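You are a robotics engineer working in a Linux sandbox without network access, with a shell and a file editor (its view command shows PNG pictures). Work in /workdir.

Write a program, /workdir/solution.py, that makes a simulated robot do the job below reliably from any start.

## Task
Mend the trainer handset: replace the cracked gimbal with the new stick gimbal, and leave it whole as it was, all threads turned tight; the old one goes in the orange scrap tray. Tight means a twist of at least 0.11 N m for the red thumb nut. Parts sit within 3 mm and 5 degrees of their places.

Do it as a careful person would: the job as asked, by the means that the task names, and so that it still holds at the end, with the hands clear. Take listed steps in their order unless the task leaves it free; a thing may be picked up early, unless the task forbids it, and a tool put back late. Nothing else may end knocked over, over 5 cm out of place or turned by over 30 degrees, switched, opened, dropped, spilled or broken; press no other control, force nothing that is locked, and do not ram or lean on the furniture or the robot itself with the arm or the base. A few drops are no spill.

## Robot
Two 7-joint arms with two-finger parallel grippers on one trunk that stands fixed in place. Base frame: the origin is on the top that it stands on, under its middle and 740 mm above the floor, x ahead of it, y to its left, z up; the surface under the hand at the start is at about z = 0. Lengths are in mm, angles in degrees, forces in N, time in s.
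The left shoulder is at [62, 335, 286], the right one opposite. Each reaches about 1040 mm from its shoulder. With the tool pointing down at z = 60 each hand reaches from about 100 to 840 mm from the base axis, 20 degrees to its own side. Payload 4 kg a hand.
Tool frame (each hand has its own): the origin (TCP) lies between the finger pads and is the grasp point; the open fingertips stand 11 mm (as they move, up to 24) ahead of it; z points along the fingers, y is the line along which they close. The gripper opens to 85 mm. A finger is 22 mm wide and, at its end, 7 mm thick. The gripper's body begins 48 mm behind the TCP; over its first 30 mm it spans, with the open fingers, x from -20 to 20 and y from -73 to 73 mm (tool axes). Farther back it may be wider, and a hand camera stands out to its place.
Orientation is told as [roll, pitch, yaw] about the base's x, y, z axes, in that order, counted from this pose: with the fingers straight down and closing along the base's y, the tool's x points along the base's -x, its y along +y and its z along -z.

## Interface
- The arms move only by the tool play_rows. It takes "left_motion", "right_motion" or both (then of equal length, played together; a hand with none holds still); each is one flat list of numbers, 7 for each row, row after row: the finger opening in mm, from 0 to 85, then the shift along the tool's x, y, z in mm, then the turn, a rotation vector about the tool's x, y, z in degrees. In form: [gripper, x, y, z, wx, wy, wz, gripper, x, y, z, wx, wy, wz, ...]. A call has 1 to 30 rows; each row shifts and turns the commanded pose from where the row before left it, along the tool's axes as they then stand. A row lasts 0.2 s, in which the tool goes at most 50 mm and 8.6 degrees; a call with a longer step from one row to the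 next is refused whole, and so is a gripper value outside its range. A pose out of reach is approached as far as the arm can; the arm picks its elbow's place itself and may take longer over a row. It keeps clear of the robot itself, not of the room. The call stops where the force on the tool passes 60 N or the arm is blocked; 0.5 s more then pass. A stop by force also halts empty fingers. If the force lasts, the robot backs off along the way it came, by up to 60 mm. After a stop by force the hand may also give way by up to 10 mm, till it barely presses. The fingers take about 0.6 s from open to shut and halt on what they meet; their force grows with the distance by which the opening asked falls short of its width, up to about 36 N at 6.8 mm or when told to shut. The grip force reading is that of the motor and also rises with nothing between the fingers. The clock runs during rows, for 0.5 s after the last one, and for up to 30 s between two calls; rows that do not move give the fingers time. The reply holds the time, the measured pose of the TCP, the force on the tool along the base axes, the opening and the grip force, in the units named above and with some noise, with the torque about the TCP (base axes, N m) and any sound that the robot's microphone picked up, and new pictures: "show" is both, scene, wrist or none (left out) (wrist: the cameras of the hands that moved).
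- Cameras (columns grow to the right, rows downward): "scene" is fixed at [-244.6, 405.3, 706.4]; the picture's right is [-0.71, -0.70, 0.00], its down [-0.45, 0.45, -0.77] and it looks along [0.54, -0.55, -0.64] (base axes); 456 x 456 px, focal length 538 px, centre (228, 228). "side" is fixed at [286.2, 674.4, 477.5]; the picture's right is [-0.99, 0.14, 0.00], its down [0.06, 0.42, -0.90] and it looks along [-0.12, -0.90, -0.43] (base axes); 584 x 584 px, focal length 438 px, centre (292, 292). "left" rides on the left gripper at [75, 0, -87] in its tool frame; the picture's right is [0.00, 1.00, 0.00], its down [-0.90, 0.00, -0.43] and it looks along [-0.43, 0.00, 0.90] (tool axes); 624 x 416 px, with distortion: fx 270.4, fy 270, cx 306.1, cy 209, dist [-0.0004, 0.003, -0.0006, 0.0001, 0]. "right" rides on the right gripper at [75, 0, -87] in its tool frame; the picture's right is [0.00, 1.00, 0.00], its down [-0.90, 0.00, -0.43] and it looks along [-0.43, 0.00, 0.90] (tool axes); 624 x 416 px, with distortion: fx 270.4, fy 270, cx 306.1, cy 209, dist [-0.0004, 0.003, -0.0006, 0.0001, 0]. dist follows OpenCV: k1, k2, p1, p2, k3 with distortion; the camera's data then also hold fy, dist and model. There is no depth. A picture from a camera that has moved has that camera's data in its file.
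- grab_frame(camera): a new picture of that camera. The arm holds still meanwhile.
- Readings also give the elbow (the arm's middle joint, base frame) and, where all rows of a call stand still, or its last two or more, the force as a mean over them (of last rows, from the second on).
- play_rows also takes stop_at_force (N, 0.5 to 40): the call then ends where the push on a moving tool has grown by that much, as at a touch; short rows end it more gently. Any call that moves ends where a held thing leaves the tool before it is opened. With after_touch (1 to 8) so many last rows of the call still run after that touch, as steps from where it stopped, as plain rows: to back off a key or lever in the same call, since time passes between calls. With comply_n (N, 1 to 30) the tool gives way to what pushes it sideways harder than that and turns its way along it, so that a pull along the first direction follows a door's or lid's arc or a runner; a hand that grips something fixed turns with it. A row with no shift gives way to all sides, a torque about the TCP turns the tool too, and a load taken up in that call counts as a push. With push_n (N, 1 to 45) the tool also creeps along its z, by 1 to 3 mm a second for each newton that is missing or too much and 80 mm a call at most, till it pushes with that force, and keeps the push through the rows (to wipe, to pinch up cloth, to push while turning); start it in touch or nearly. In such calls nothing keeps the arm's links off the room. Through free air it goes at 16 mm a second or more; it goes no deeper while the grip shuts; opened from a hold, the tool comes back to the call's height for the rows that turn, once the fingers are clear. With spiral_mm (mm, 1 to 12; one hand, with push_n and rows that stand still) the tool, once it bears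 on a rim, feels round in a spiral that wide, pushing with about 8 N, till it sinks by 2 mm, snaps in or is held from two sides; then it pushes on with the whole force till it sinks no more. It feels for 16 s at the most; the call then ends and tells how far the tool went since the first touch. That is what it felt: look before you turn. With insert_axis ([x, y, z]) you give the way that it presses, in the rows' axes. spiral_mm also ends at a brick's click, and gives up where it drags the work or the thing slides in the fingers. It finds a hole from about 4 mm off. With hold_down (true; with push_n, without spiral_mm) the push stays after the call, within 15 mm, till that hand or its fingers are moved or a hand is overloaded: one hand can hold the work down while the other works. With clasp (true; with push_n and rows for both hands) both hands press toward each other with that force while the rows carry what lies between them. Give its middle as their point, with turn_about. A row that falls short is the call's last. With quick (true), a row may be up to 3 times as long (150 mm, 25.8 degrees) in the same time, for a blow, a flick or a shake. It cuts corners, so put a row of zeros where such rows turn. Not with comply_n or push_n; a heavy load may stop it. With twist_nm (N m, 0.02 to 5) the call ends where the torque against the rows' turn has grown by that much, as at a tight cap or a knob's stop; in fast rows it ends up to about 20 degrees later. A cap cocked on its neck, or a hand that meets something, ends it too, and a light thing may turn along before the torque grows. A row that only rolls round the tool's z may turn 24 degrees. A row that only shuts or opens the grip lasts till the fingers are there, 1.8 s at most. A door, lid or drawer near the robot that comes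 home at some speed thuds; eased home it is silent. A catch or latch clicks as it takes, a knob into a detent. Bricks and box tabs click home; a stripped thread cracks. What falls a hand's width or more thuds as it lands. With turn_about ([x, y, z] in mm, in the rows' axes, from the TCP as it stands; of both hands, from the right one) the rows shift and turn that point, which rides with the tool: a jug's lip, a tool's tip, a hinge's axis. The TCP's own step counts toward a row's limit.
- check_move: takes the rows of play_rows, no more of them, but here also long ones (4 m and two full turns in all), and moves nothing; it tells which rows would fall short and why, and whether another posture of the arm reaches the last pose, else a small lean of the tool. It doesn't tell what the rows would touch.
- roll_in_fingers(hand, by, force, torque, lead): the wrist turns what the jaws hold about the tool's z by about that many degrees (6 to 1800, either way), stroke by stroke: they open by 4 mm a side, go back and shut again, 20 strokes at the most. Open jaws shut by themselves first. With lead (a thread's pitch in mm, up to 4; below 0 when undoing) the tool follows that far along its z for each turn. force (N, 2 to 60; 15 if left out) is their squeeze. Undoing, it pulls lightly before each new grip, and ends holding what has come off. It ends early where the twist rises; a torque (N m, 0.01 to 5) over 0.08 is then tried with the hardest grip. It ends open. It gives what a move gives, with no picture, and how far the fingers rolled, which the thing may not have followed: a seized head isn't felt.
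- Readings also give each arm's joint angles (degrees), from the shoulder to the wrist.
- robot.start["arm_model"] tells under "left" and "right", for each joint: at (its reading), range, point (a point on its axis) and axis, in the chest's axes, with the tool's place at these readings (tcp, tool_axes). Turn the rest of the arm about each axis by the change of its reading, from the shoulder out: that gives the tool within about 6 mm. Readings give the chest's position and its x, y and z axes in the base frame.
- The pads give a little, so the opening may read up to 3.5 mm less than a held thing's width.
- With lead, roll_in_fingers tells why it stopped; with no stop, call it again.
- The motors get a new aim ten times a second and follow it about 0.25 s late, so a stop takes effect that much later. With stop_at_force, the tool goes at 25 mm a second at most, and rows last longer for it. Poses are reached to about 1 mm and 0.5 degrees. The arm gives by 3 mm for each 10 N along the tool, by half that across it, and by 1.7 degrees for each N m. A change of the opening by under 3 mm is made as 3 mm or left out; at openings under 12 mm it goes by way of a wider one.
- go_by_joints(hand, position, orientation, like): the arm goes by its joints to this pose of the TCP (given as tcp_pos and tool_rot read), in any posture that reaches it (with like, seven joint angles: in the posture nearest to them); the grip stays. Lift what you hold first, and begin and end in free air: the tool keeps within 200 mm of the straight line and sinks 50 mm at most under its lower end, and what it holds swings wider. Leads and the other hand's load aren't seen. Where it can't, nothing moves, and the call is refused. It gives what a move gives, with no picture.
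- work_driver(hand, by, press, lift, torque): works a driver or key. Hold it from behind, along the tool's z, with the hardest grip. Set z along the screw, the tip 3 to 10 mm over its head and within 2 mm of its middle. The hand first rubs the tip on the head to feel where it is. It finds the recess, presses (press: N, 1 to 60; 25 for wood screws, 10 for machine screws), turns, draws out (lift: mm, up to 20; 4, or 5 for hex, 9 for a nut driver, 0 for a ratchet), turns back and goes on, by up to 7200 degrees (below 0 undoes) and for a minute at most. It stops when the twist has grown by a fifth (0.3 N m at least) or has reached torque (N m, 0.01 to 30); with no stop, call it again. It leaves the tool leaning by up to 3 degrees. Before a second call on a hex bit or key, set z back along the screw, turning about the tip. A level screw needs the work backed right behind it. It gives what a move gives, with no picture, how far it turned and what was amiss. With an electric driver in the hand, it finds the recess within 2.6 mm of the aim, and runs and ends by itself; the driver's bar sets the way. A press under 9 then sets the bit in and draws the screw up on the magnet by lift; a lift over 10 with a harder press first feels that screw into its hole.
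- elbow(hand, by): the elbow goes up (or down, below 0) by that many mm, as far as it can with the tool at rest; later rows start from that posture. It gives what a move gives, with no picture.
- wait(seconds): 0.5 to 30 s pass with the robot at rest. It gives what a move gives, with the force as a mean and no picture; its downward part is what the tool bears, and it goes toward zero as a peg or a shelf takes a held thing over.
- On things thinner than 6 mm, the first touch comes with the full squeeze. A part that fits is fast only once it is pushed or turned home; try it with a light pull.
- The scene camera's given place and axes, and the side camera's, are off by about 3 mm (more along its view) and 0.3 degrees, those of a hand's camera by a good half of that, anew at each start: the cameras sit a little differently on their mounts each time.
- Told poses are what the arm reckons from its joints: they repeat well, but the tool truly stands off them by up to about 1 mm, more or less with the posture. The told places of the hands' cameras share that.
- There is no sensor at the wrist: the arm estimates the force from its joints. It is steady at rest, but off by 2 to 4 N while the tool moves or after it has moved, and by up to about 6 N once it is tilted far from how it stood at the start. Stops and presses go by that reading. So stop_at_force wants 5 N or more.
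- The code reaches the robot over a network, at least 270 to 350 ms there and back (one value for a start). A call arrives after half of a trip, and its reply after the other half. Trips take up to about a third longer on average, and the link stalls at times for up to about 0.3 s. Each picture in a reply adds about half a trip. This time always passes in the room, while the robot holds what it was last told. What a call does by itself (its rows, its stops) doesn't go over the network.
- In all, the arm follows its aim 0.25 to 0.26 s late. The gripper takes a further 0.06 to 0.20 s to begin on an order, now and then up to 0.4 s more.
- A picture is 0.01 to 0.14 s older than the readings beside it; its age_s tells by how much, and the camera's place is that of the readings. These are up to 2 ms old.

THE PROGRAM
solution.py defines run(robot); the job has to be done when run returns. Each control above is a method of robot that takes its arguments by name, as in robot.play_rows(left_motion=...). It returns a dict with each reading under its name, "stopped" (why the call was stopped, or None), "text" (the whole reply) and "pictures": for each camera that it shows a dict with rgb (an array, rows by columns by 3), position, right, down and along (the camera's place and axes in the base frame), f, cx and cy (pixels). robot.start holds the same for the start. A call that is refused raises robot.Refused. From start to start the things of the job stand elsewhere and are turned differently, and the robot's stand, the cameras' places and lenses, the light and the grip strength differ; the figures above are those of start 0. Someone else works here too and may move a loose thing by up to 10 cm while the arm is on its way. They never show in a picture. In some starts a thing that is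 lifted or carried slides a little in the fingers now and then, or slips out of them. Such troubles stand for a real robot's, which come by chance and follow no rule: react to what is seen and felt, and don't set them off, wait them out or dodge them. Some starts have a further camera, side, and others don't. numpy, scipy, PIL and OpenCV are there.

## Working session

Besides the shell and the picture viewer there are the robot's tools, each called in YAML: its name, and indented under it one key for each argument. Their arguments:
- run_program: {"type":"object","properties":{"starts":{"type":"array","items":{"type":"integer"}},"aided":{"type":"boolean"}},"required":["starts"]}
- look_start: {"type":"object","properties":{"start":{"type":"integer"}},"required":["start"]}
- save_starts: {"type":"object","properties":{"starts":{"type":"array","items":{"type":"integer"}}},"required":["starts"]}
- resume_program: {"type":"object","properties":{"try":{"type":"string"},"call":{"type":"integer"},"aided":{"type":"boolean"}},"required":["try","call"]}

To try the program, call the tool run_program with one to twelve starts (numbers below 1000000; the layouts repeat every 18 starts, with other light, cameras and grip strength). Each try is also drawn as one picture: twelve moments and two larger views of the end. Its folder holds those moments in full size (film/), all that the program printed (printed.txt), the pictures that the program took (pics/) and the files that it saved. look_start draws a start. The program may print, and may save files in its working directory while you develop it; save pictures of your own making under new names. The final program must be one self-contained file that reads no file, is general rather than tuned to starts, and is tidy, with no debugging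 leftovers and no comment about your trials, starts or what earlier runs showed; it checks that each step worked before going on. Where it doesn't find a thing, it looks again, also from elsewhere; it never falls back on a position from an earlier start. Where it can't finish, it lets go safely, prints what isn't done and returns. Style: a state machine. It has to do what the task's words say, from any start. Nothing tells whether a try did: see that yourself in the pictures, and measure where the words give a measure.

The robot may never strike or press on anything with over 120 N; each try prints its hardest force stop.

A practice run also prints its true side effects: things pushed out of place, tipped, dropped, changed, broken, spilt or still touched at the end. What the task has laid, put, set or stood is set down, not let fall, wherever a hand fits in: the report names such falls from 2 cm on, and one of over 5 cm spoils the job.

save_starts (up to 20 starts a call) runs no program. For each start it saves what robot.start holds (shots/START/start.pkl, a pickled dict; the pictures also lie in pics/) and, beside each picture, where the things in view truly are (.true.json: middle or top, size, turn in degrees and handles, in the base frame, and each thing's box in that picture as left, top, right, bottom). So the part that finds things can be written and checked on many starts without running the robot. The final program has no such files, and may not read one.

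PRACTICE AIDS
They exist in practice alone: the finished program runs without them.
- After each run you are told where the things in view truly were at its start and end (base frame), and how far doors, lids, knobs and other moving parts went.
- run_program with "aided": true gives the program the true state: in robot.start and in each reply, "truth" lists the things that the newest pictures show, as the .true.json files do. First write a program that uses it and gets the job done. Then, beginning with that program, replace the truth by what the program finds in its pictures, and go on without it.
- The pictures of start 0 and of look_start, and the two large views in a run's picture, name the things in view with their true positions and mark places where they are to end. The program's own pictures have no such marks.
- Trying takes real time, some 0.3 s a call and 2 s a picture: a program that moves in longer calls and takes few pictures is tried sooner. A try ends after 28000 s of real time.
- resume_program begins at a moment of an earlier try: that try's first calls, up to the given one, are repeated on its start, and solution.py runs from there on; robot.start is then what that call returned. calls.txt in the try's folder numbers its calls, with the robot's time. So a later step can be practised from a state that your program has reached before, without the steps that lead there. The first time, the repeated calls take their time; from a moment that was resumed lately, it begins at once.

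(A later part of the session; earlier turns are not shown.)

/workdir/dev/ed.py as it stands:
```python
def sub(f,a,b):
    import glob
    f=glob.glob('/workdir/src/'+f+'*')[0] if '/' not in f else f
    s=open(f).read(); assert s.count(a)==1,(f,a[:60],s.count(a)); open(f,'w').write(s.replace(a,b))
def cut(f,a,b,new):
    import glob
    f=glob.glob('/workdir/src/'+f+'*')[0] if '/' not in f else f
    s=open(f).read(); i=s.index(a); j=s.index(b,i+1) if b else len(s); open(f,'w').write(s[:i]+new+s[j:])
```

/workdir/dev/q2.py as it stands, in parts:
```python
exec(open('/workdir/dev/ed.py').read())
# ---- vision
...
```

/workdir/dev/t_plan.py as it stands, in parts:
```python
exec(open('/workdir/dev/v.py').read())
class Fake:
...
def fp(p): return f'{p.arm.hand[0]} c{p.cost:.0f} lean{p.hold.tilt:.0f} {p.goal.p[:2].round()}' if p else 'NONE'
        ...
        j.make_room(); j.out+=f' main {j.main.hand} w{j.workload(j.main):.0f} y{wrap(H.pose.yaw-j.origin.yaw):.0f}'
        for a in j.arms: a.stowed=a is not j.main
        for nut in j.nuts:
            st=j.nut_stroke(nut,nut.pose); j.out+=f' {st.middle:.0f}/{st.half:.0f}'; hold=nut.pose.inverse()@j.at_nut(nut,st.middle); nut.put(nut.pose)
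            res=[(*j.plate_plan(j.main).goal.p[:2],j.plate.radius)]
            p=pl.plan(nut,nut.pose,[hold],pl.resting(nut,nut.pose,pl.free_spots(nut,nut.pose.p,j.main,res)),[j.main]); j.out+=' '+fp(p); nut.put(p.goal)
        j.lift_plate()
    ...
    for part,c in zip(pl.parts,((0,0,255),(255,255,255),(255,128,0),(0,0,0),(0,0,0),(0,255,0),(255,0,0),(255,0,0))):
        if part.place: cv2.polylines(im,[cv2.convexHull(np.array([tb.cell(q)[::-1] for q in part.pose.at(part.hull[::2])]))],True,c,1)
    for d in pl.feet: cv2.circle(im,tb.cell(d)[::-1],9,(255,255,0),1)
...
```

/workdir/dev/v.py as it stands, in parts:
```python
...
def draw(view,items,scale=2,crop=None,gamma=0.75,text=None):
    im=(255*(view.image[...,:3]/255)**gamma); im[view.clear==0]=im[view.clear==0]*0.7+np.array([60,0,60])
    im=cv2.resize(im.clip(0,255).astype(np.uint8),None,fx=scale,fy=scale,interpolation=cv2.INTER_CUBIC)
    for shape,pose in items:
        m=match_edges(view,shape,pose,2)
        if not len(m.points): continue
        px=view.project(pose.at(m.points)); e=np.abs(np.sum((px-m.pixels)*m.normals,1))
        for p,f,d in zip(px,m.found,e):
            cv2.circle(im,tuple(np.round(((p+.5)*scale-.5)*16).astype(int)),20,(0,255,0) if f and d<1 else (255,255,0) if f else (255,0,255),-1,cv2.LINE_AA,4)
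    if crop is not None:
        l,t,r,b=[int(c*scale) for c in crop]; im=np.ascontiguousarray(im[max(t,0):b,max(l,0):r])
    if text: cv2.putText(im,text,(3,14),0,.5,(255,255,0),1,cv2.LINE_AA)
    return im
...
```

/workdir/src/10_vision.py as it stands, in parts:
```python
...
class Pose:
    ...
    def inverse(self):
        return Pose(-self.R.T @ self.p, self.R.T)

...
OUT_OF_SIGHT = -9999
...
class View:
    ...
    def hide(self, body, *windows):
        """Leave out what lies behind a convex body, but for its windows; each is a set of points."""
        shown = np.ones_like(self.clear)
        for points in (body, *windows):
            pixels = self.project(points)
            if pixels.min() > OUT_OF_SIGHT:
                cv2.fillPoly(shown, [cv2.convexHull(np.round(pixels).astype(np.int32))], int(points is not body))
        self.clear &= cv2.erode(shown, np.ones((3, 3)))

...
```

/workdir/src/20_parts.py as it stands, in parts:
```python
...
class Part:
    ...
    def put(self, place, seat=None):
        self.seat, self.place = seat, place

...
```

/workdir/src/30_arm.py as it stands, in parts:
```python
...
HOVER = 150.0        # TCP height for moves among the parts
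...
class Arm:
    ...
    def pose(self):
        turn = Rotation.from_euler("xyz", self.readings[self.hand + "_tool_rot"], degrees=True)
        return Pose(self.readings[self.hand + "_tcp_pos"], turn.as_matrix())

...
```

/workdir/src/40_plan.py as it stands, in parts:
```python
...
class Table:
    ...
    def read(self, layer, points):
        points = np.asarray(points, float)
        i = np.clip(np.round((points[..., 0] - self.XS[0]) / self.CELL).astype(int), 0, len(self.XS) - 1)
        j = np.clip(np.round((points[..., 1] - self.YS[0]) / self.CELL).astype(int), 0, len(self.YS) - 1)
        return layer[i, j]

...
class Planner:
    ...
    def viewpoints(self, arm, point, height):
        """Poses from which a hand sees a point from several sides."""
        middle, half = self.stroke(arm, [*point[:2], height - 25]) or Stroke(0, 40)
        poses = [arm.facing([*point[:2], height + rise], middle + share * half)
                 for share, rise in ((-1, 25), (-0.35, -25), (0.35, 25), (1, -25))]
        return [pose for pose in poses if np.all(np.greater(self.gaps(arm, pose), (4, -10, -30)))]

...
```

```bash
cd /workdir && cat > /tmp/e.py <<'EOF'
exec(open('/workdir/dev/ed.py').read())
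sub('10','''            if pixels.min() > OUT_OF_SIGHT:
                cv2.fillPoly(shown, [cv2.convexHull(np.round(pixels).astype(np.int32))], int(points is not body))
''','''            pixels = np.round(pixels[pixels[:, 0] > OUT_OF_SIGHT]).astype(np.int32)
            if len(pixels):
                cv2.fillPoly(shown, [cv2.convexHull(pixels)], int(points is not body))
''')
sub('/workdir/dev/t_plan.py','part.hull[::2]','part.hull')
sub('/workdir/dev/t_plan.py',"        for a in j.arms: a.stowed=a is not j.main\n","        for a in j.arms: a.stowed=a is not j.main\n        j.out+=' vp'+''.join(str(len(pl.viewpoints(a,q.pose.p,h))) for a,q,h in ((j.main,H,HOVER),(j.main,H,HOVER+25),(j.arms[0],j.tray,200),(j.arms[1],j.tray,200)))\n")
sub('/workdir/dev/t_plan.py',"j.out+=' '+fp(p); nut.put(p.goal)","j.out+=' c%.0f@'%p.cost+str((H.pose.inverse()@p.goal).p[:2].round()); nut.put(p.goal)")
sub('/workdir/dev/v.py','view.image[...,:3]','view.image')
EOF
python /tmp/e.py; (python dev/t_plan.py 0 1 2 3 22 5 6 7 8 > /tmp/p1.txt 2>&1 &  python dev/t_plan.py 9 10 11 12 13 14 15 16 17 > /tmp/p2.txt 2>&1; wait); cat /tmp/p1.txt /tmp/p2.txt | sed 's/  */ /g; s/\. / /g; s/\.\]/]/g' | cut -c1-260
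```

```text
0 w[6 9] MORE6 main right w9 y0 vp4424 0/140 c69@[324 -20] 0/140 c85@[-294 104] | face r c72 lean0 [295 175] | crac r c31 lean0 [ 334 -306] | new r c84 lean10 [145 70] | new r c46 lean0 [ 292 -110] 17s
1 w[96 98] | hand r c35 lean0 [213 -29] MORE8 main left w27 y0 vp4444 0/110 c66@[ 144 -201] 0/140 c51@[155 114] | face l c126 lean0 [355 280] | crac l c21 lean0 [ 221 -293] | new l c31 lean0 [212 -76] 14s
2 w[inf inf] | hand r c48 lean0 [257 285] MORE5 main right w15 y0 vp4440 0/140 c96@[-355 248] 0/140 c75@[ 5 221] | face r c78 lean0 [250 25] | crac r c183 lean0 [355 145] | crac l c99 lean10 [ 45 528] | new r c250 lean20 [355 145] | new r c35 lean0 [223 318] 1
3 w[inf 14] MORE8 main right w14 y0 vp4444 0/110 c60@[169 91] 0/140 c71@[105 180] | face r c150 lean0 [ 535 -215] | crac r c99 lean0 [310 -95] | crac l c40 lean0 [ 186 -193] | new l c235 lean30 [220 340] | new r c56 lean0 [176 125] 19s
22 w[117 104] | hand l c35 lean0 [205 43] MORE8 main left w24 y0 vp4444 0/140 c95@[113 158] 0/140 c78@[ 268 -156] | face l c124 lean0 [415 355] | crac l c21 lean0 [ 190 -168] | new r c64 lean0 [325 190] | new l c59 lean0 [192 -2] 17s
5 w[5 7] MORE8 main right w7 y0 vp4444 0/140 c76@[311 88] 0/140 c83@[402 34] | face r c77 lean0 [250 265] | crac r c26 lean0 [ 321 -225] | new r c59 lean0 [295 -34] 12s
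6 w[inf inf] | hand r c63 lean10 [ 313 -485] MORE5 main right w29 y0 vp4404 0/100 c47@[ 208 -146] 0/130 c71@[115 218] | face r c68 lean0 [ 415 -695] | crac r c23 lean0 [ 482 -369] | new r c28 lean0 [ 358 -473] 14s
7 w[inf inf] | hand r c34 lean0 [223 -9] MORE8 main right w19 y0 vp4444 0/130 c58@[-192 44] 0/140 c56@[-138 145] | face r c136 lean0 [ 535 -350] | crac r c41 lean0 [ 297 -249] | new r c31 lean0 [260 -38] 20s
8 w[8 5] MORE7 main right w5 y0 vp4444 0/140 c39@[ 9 -166] 0/140 c60@[-177 39] | face r c128 lean0 [ 520 -350] | crac r c29 lean0 [ 251 -174] | new r c27 lean0 [255 45] 21s
9 w[7 6] MORE8 main left w7 y0 vp4444 0/140 c59@[184 76] 0/140 c61@[285 119] | face l c85 lean0 [325 475] | crac l c26 lean0 [ 222 -147] | new l c118 lean10 [205 -20] | new l c27 lean0 [312 81] 17s
10 w[8 5] MORE7 main left w8 y0 vp4424 0/140 c58@[179 -59] 0/140 c67@[167 28] | face l c75 lean0 [340 205] | crac l c35 lean0 [ 252 -330] | new l c44 lean0 [244 -89] 12s
11 w[15 inf] MORE6 main left w15 y0 vp4404 0/110 c51@[ -2 -175] 0/140 c73@[-137 148] | face l c148 lean0 [340 205] | crac l c92 lean0 [ 400 -200] | crac r c38 lean0 [ 341 -345] | new l c52 lean0 [ 220 -194] 17s
12 w[19 5] MORE5 main left w19 y0 vp4444 0/140 c67@[190 59] 0/140 c62@[-319 208] | face l c73 lean0 [355 385] | crac l c25 lean0 [ 151 -131] | new l c153 lean30 [205 595] | new l c40 lean0 [268 102] 18s
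13 w[6 7] MORE9 main left w6 y0 vp4444 0/140 c65@[ 31 -158] 0/140 c82@[-346 146] | face l c102 lean0 [ 385 -185] | crac l c25 lean0 [ 186 -175] | new l c33 lean0 [316 12] 12s
14 w[97 96] | hand l c32 lean0 [212 -36] MORE8 main right w27 y0 vp4404 0/130 c79@[-114 -280] 0/140 c61@[-162 40] | face r c141 lean0 [265 295] | crac r c24 lean0 [ 376 -309] | new r c39 lean0 [195 -79] 13s
15 w[41 58] MORE8 main left w41 y0 vp4444 0/100 c52@[189 8] 0/140 c59@[ 177 -101] | face l c93 lean0 [340 190] | crac l c22 lean0 [ 411 -117] | new l c63 lean0 [219 -72] 14s
16 w[ 9 83] MORE6 main left w9 y0 vp4442 0/140 c31@[ -59 -165] 0/140 c68@[-185 -78] | face l c69 lean0 [445 145] | crac r c62 lean0 [256 337] | new r c115 lean0 [295 190] | new l c54 lean0 [281 24] 27s
17 w[16 24] MORE6 main right w24 y0 vp4444 0/120 c75@[185 41] 0/140 c44@[-178 118] | face r c134 lean0 [ 535 -245] | crac r c44 lean0 [ 299 -270] | new r c34 lean0 [233 -95] 16s
```

```bash
cd /workdir && ls && wc -l src/*
```

```text
dev
old
pics
runs
shots
solution.py
src
src_v020
src_v021
start0
   29 src/00_head.py
  431 src/10_vision.py
  246 src/20_parts.py
  227 src/30_arm.py
  289 src/40_plan.py
  350 src/50_worker.py
  386 src/60_job.py
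 1958 total
```

```bash
cd /workdir && cat src/00_head* src/10_vision*
```

```text
"""Mend the trainer handset: swap its cracked gimbal for the new one.

The job is a state machine (class Job). Every part is found by fitting its
edges to the hand cameras' pictures, is looked at again just before it is
gripped, and is measured in the fingers before it is fitted.
"""

import collections
import contextlib
import enum
import functools
import itertools
import math

import cv2
import numpy as np
from scipy.ndimage import maximum_filter1d
from scipy.optimize import least_squares
from scipy.spatial.transform import Rotation


class Setback(Exception):
    """A step did not come off; it may be tried again."""


class NoWay(Setback):
    """The robot refused a move, and nothing has moved."""


# ---------------------------------------------------------------- geometry

TOOL_DOWN = np.diag([-1.0, 1.0, -1.0])
UP = np.array([0.0, 0.0, 1.0])


def wrap(angle, period=360.0):
    return (angle + period / 2) % period - period / 2


def rotation(vector):
    """Matrix of a rotation vector given in degrees."""
    return Rotation.from_rotvec(vector, degrees=True).as_matrix()


def about_z(angle):
    return rotation([0.0, 0.0, angle])


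def turn_of(matrix):
    return Rotation.from_matrix(matrix).as_rotvec(degrees=True)


def heading(vector):
    return math.degrees(math.atan2(vector[1], vector[0]))


def flat(vector):
    return math.hypot(vector[0], vector[1])


def tilted(tilts, spins=(0,), step=12.0):
    """Turns that tilt by these angles toward all sides, each after these spins about the vertical."""
    return [about_z(toward) @ rotation([0, tilt, 0]) @ about_z(spin) for tilt in tilts for spin in spins
            for toward in np.linspace(0, 360, round(360 / step * math.sin(math.radians(tilt))) or 1, endpoint=False)]


class Pose:
    """A rigid frame: position p and axes R."""

    def __init__(self, p, R):
        self.p, self.R = np.array(p, float), np.array(R, float)

    @staticmethod
    def level(x, y, z, yaw):
        return Pose([x, y, z], about_z(yaw))

    def __matmul__(self, other):
        return Pose(self.p + self.R @ other.p, self.R @ other.R)

    def inverse(self):
        return Pose(-self.R.T @ self.p, self.R.T)

    def at(self, points):
        return np.asarray(points, float) @ self.R.T + self.p

    def shifted(self, shift):
        return Pose(self.p + shift, self.R)

    def at_height(self, z):
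        return Pose([self.p[0], self.p[1], z], self.R)

    def turned(self, angle):
        """The same place, turned about the vertical."""
        return Pose(self.p, about_z(angle) @ self.R)

    def nudged(self, change):
        """Shifted and turned along its own axes."""
        return self @ Pose(change[:3], rotation(change[3:]))

    @property
    def yaw(self):
        return heading([self.R[0, 0] + self.R[1, 1], self.R[1, 0] - self.R[0, 1]])

    @property
    def tilt(self):
        return math.degrees(math.acos(np.clip(self.R[2, 2], -1, 1)))


HERE = Pose.level(0, 0, 0, 0)


# ---------------------------------------------------------------- pictures

RED, GREEN, BLUE, GREY, BRIGHTEST, REDNESS = range(6)
OUT_OF_SIGHT = -9999

# Half of the gripper's own outline in a hand camera (tangents), by opening.
GRIPPER_OUTLINE = {
    0: [(0, .06), (.05, .06), (.11, .12), (.13, .26), (.32, .29), (1.2, .95), (0, .95), (0, .3), (0, .2)],
    48: [(.185, .085), (.245, .085), (.31, .14), (.39, .26), (.60, .30), (1.2, .80), (.19, .95), (.215, .45), (.165, .22)],
    85: [(.335, .13), (.42, .13), (.52, .21), (.65, .35), (.89, .40), (1.2, .68), (.27, .95), (.44, .50), (.32, .27)],
}
PALM_OUTLINE = [(0, .60), (.25, .60), (.40, .75), (.40, .95), (0, .95)]


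class View:
    """A picture with its camera, and which of its pixels show the room."""

    def __init__(self, picture, opening, mount=None):
        """The mount is how the camera truly sits, once that is known."""
        rgb = cv2.GaussianBlur(np.asarray(picture["rgb"], np.float32), (0, 0), 0.6)
        self.image = rgb
        axes = np.array([picture["right"], picture["down"], picture["along"]], float).T
        self.told = Pose(picture["position"], axes)
        self.camera = self.told if mount is None else self.told.nudged(mount)
        self.slack = 1.7 if mount is None else 1.1    # mm by which an edge may seem out of place
        self.doubt = 3.0 if mount is None else 0.0    # mm by which the camera may sit nearer or farther
        self.focal = np.array([picture["f"], picture.get("fy", picture["f"])], float)
        self.centre = np.array([picture["cx"], picture["cy"]], float)
        self.dist = np.array(picture.get("dist", np.zeros(5)), float)
        self.clear = np.zeros(rgb.shape[:2], np.uint8)
        self.clear[3:-3, 3:-3] = 1
        self.hide_gripper(opening)

    def hide_gripper(self, opening):
        table = np.array(list(GRIPPER_OUTLINE.values()))
        finger = np.apply_along_axis(lambda v: np.interp(opening, list(GRIPPER_OUTLINE), v), 0, table)
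        for outline in (finger, np.array(PALM_OUTLINE)):
            for side in (-1, 1):
                corners = outline * [side, 1] * self.focal + self.centre
                cv2.fillPoly(self.clear, [np.round(corners).astype(np.int32)], 0)

    def hide(self, body, *windows):
        """Leave out what lies behind a convex body, but for its windows; each is a set of points."""
        shown = np.ones_like(self.clear)
        for points in (body, *windows):
            pixels = self.project(points)
            pixels = np.round(pixels[pixels[:, 0] > OUT_OF_SIGHT]).astype(np.int32)
            if len(pixels):
                cv2.fillPoly(shown, [cv2.convexHull(pixels)], int(points is not body))
        self.clear &= cv2.erode(shown, np.ones((3, 3)))

    def covers(self, body, points):
        """Which points lie well inside the outline of a convex body."""
        corners = cv2.convexHull(self.project(body).astype(np.float32))[:, 0]
        outward = across(np.roll(corners, -1, axis=0) - corners, corners - corners.mean(axis=0))
        return np.max(self.project(points) @ outward.T - np.sum(corners * outward, axis=1), axis=1) < -1.2

    def project(self, points, camera=None):
        camera = camera or self.camera
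        local = (np.asarray(points, float) - camera.p) @ camera.R
        depth = np.maximum(local[..., 2], 1.0)
        x, y = local[..., 0] / depth, local[..., 1] / depth
        r2 = x * x + y * y
        k1, k2, p1, p2, k3 = self.dist
        gain = 1 + r2 * (k1 + r2 * (k2 + r2 * k3))
        u = x * gain + 2 * p1 * x * y + p2 * (r2 + 2 * x * x)
        v = y * gain + p1 * (r2 + 2 * y * y) + 2 * p2 * x * y
        pixels = np.stack([u, v], axis=-1) * self.focal + self.centre
        pixels[(local[..., 2] < 20) | (r2 > 4)] = OUT_OF_SIGHT
        return pixels

    def sample(self, pixels):
        """Colours at these pixels, and whether each is in clear view."""
        grid = np.asarray(pixels, np.float32).reshape(len(pixels), -1, 2)
        colours = cv2.remap(self.image, grid, None, cv2.INTER_LINEAR)
        seen = cv2.remap(self.clear, grid, None, cv2.INTER_NEAREST) > 0
        red, green, blue = np.moveaxis(colours, 2, 0)
        colours = np.dstack([colours, (red + green + blue) / 3, np.maximum(red, blue), np.maximum(100 + red - 1.1 * green, 0)])
        return colours.reshape(pixels.shape[:-1] + (-1,)), seen.reshape(pixels.shape[:-1])

    def from_above(self, xs, ys, z):
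        """The picture as a map of the level z: rows follow x, columns y."""
        x, y = np.meshgrid(xs, ys, indexing="ij")
        return self.sample(self.project(np.stack([x, y, np.full(x.shape, z)], axis=-1)))


# ---------------------------------------------------------------- shapes

# Kinds of level edge: the faces that meet there, as shares of its outward direction and of the vertical.
MARK = (0, 1), (0, 0)
UNDERMARK = (0, -1), (0, 0)
FAR = (1, 0), (0, 1)      # a solid's top edge, which stands out on its far side
NEAR = (1, 0), (0, -1)    # its foot, which stands out on the near side


def circle(x, y, radius, count):
    angles = (np.arange(count) + 0.5) * 2 * np.pi / count
    outward = np.stack([np.cos(angles), np.sin(angles)], axis=1)
    return np.array([x, y]) + radius * outward, outward


def sides(corners, inset, count):
    """Points along a counter-clockwise polygon, away from its corners."""
    points, outward = [], []
    corners = np.array(corners, float)
    for a, b in zip(corners, np.roll(corners, -1, axis=0)):
        length = np.linalg.norm(b - a)
        along = (b - a) / length
        points += [a + along * s for s in np.linspace(inset, length - inset, count)]
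        outward += [[along[1], -along[0]]] * count
    return np.array(points), np.array(outward)


def box(x, y, half_x, half_y, inset, count):
    return sides([(x - half_x, y - half_y), (x + half_x, y - half_y),
                  (x + half_x, y + half_y), (x - half_x, y + half_y)], inset, count)


def at_level(points, z):
    return np.column_stack([points, np.full(len(points), z)])


def prism(corners, bottom, top):
    """An upright convex solid, given by its corners."""
    return np.vstack([at_level(corners, bottom), at_level(corners, top)])


def block(x, y, half_x, half_y, bottom, top):
    return prism([(x + i * half_x, y + j * half_y) for i in (-1, 1) for j in (-1, 1)], bottom, top)


def drum(x, y, radius, bottom, top):
    return prism(circle(x, y, radius, 12)[0], bottom, top)


def edge_rows(*columns):
    """Rows of point, outward direction, tangent, two face normals, colour channel and contrast sign."""
    return np.hstack([np.broadcast_to(column, (len(columns[0]), np.shape(column)[-1])) for column in columns])


def edge(outline, z, channel, dark_inside=True, kind=MARK):
    """A level edge."""
    outward = at_level(outline[1], 0)
    faces = [out * outward + up * UP for out, up in kind]
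    return edge_rows(at_level(outline[0], z), outward + faces[1], np.cross(UP, outward), *faces,
                     [channel, 1 if dark_inside else -1])


def flanks(radius, count, heights, channel, dark_inside=True):
    """The upright edges of a regular prism, of which two stand out at a time."""
    points, outward = circle(0, 0, radius, count)
    outward = at_level(outward, 0)
    faces = [outward @ about_z(side * 180 / count) for side in (-1, 1)]
    return np.vstack([edge_rows(at_level(points, z), outward, UP, *faces, [channel, 1 if dark_inside else -1])
                      for z in heights])


class Shape:
    """The edges by which a part is known, in the part's own frame."""

    def __init__(self, period, *edges, solids=(), guises=(np.eye(3),)):
        """The solids, the main one first, hide one another's edges; the guises are turns that a search may confuse."""
        rows = np.vstack(edges)
        self.period, self.solids = period, solids
        self.points, self.outward, self.tangents = rows[:, :3], rows[:, 3:6], rows[:, 6:9]
        self.faces, self.channel, self.sign = rows[:, 9:15].reshape(-1, 2, 3), rows[:, 15].astype(int), rows[:, 16]
        self.marks = ~self.faces[:, 1].any(axis=1)
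        self.radius = np.hypot(rows[:, 0], rows[:, 1]).max()
        self.middle = solids[0].mean(axis=0) if solids else self.points.mean(axis=0) * UP
        self.guises = [Pose(self.middle - turn @ self.middle, turn) for turn in guises]

    def yaws(self, near, within=180.0):
        """The turns about the vertical that a search has to try."""
        half = min(within, self.period / 2)
        return near + np.arange(-half, half + 1, 4.0 if self.radius > 40 else 10.0)

    def shown(self, view, pose):
        """Which edge points stand out: one of their faces is toward the camera, and the other is not."""
        sight = pose.inverse().at(view.camera.p) - self.points
        facing = np.sum(self.faces * sight[:, None], axis=2) / np.linalg.norm(sight, axis=1, keepdims=True)
        shown = (facing.min(axis=1) < 0.02) & (facing.max(axis=1) > 0.12)
        for solid in self.solids:
            shown &= self.marks | ~view.covers(pose.at(solid), pose.at(self.points))
        return shown


Match = collections.namedtuple("Match", "view points pixels normals found shown")
Fit = collections.namedtuple("Fit", "pose score seen")


def across(tangents, outward):
    """Unit normals to tangents in a plane, on their outward side."""
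    normals = np.stack([tangents[:, 1], -tangents[:, 0]], axis=1)
    normals /= np.linalg.norm(normals, axis=1, keepdims=True) + 1e-9
    return normals * np.sign(np.sum(normals * outward[:, :2], axis=1))[:, None]


def match_edges(view, shape, pose, reach):
    """Look for each visible edge point within reach pixels across the edge."""
    pixels, along, out = view.project(pose.at([shape.points, shape.points + shape.tangents, shape.points + shape.outward]))
    normals = across(along - pixels, out - pixels)
    steps = np.arange(-reach - 1.5, reach + 1.6, 0.5)
    colours, seen = view.sample(pixels[:, None] + steps[None, :, None] * normals[:, None])
    index = np.arange(len(pixels))
    values = colours[index, :, shape.channel]
    slope = (values[:, 4:] - values[:, :-4]) * shape.sign[:, None]
    slope *= seen[:, 4:] & seen[:, :-4]
    contrast = slope / (values[:, 4:] + values[:, :-4] + 30)
    inner, offsets = slope[:, 1:-1], steps[3:-3]
    peak = (inner >= slope[:, :-2]) & (inner > slope[:, 2:]) & (inner > 4) & (contrast[:, 1:-1] > 0.035)
    merit = peak * np.sqrt(np.abs(contrast[:, 1:-1])) * np.exp(-0.5 * (offsets / reach) ** 2)
    best = merit.argmax(axis=1)
    a, b, c = (slope[index, best + k] for k in range(3))
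    offset = offsets[best] + 0.25 * (a - c) / np.minimum(a - 2 * b + c, -1e-6)
    middle, shown = len(steps) // 2, shape.shown(view, pose)
    visible = seen[:, middle - 3:middle + 4].all(axis=1) & shown
    found = merit[index, best] > 0
    pixels = pixels + (offset * found)[:, None] * normals
    return Match(view, shape.points[visible], pixels[visible], normals[visible], found[visible], shown.sum())


def edge_errors(match, pose, camera=None):
    if not match.found.any():
        return np.zeros(0)
    gaps = match.view.project(pose.at(match.points), camera) - match.pixels
    return np.sum(gaps * match.normals, axis=1)[match.found]


def solve(errors, start, spread, scale):
    """Robust least squares, each unknown held to zero by its spread."""
    x = np.array(start, float)
    free = np.flatnonzero(spread)
    for _ in range(3):
        now = errors(x)
        slopes = np.array([(errors(x + 0.01 * np.eye(len(x))[i]) - now) / 0.01 for i in free])
        weighted = slopes / (1 + (now / scale) ** 2) ** 2
        prior = 1 / np.asarray(spread, float)[free] ** 2
        x[free] -= np.linalg.solve(weighted @ slopes.T + np.diag(prior), weighted @ now + prior * x[free])
    return x


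ON_TABLE = (6, 6, 0, 0, 0, 6)
IN_SPACE = (5, 5, 5, 8, 8, 8)
IN_HAND = (5, 5, 5, 8, 8, 0)


def fit(views, shape, guess, spread=ON_TABLE, reaches=(7, 4, 2.5, 2)):
    """The pose near the guess at which the shape's edges lie on the pictures' edges.

    The score is the share of the edges in view that are found; seen is the share that is in view.
    """
    def seeming(x):
        return guess.nudged(x[:6]).shifted(x[6] * views[0].camera.R[:, 2])

    change, spread = np.zeros(7), np.array([*spread[:5], spread[5] * (shape.period > 0), views[0].doubt])
    for reach in reaches:
        matches = [match_edges(view, shape, seeming(change), reach) for view in views]
        change = solve(lambda x: np.concatenate([edge_errors(m, seeming(x)) for m in matches]),
                       change, spread, reach / 2)
    pose, hits, visible, shown = seeming(change), 0, 0, 0
    for view in views:
        scale = view.focal[0] / np.linalg.norm(view.camera.p - pose.p)
        tolerance = np.clip(view.slack * scale, 1.0, 1.45 * view.slack)
        match = match_edges(view, shape, pose, 2 if tolerance < 1.7 else 3)
        hits += np.sum(np.abs(edge_errors(match, pose)) < tolerance)
        visible, shown = visible + len(match.points), shown + match.shown
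    return Fit(guess.nudged(change[:6]), hits / max(visible, 20), visible / max(shown, 1))


def edge_strengths(view, xs, ys, z, channel, bins):
    """For each edge direction, how well each cell of the level z shows such an edge."""
    colours, seen = view.from_above(xs, ys, z)
    values = np.ascontiguousarray(colours[..., channel])
    scale = cv2.erode(seen.astype(np.uint8), np.ones((3, 3))) / (cv2.blur(values, (3, 3)) + 20)
    along_x, along_y = (cv2.Sobel(values, -1, *order) * scale / 8 for order in ((0, 1), (1, 0)))
    size = np.hypot(along_x, along_y) + 1e-6
    strengths = []
    for angle in np.arange(bins) * 2 * np.pi / bins:
        agreement = (along_x * math.cos(angle) + along_y * math.sin(angle)) / size
        strength = np.maximum(agreement, 0) ** 8 * size ** 2 / (size ** 2 + 0.02 ** 2)
        strengths.append(cv2.GaussianBlur(strength.astype(np.float32), (0, 0), 0.8))
    return np.array(strengths)


def template(shape, attitude, cell, bins):
    """Cell, level, channel and direction of edge points that may stand out from above."""
    tangents, upward = shape.tangents @ attitude.R.T, shape.faces @ attitude.R[2]
    brighter = across(tangents, shape.outward @ attitude.R.T) * shape.sign[:, None]
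    directions = np.round(np.arctan2(brighter[:, 1], brighter[:, 0]) * bins / (2 * np.pi)) % bins
    rows = np.column_stack([np.round(attitude.at(shape.points) / cell), shape.channel, directions]).astype(int)
    outlines = (upward.min(axis=1) < 0.25) & (upward.max(axis=1) > -0.25)
    rows = rows[np.where(shape.marks, upward[:, 0] > 0.5, outlines) & (np.abs(tangents[:, 2]) < 0.7)]
    return rows[np.unique(np.linspace(0, len(rows) - 1, 90).astype(int))]


def search(views, shape, centre, within, attitudes, spread=ON_TABLE, free=None, count=5, cell=2.5, bins=16):
    """Fits of a shape near a centre, best first.

    The attitudes are the heights and turns to try; free tells at which points there is room for its middle.
    """
    attitudes = [attitude.shifted(-attitude.at(shape.middle) * [1, 1, 0]) for attitude in attitudes]
    templates = [template(shape, attitude, cell, bins) for attitude in attitudes]
    pad, size = max(np.abs(rows[:, :2]).max() for rows in templates), int(2 * within / cell)
    xs, ys = (middle - within + cell * np.arange(-pad, size + pad) for middle in centre[:2])
    places = np.stack(np.meshgrid(xs[pad:-pad], ys[pad:-pad], indexing="ij"), axis=-1)

    @functools.lru_cache(None)
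    def layer(level, channel):
        return sum(edge_strengths(view, xs, ys, level * cell, channel, bins) for view in views)

    @functools.lru_cache(None)
    def room(level):
        return free(at_level(places.reshape(-1, 2), level * cell)).reshape(size, size) if free else 1

    best, best_index = np.zeros((size, size), np.float32), np.zeros((size, size), int)
    for index, rows in enumerate(templates):
        total = np.zeros_like(best)
        for i, j, level, channel, direction in (rows + [pad, pad, 0, 0, 0]).tolist():
            total += layer(level, channel)[direction, i:i + size, j:j + size]
        total *= room(round(attitudes[index].at(shape.middle)[2] / cell)) / (len(rows) + 10)
        best_index[total > best] = index
        best = np.maximum(best, total)
    fits = []
    for _ in range(count):
        i, j = np.unravel_index(best.argmax(), best.shape)
        guess = attitudes[best_index[i, j]].shifted([*places[i, j], 0])
        reach = np.clip(round(0.25 * shape.radius * views[0].focal[0] / np.linalg.norm(views[0].camera.p - guess.p)), 4, 9)
        rough = [fit(views, shape, guess @ guise, spread, (reach, 4)) for guise in shape.guises]
        for start in sorted(rough, key=lambda f: -f.score)[:6]:
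            found = fit(views, shape, start.pose, spread, (3, 2, 2))
            if not free or free(found.pose.at([shape.middle]))[0]:
                fits.append(found._replace(score=found.score * min(1.0, found.seen / 0.4)))
        cv2.circle(best, (int(j), int(i)), int(max(15, min(30, shape.radius)) / cell), 0, -1)
    return sorted(fits, key=lambda f: -f.score)


def calibrate(views, shape, guess):
    """How a hand camera truly sits on its mount, from views of one part from all round."""
    x = np.zeros(12)
    for reach in (6, 3, 2, 2):
        for view in views:
            view.camera = view.told.nudged(x[6:])
        matches = [match_edges(view, shape, guess.nudged(x[:6]), reach) for view in views]
        x = solve(lambda v: np.concatenate([edge_errors(m, guess.nudged(v[:6]), m.view.told.nudged(v[6:]))
                                            for m in matches]),
                  x, ON_TABLE + (3, 3, 5, 0.3, 0.3, 0.3), reach / 2)
    for view in views:
        view.camera = view.told.nudged(x[6:])
    return x[6:], guess.nudged(x[:6])
```

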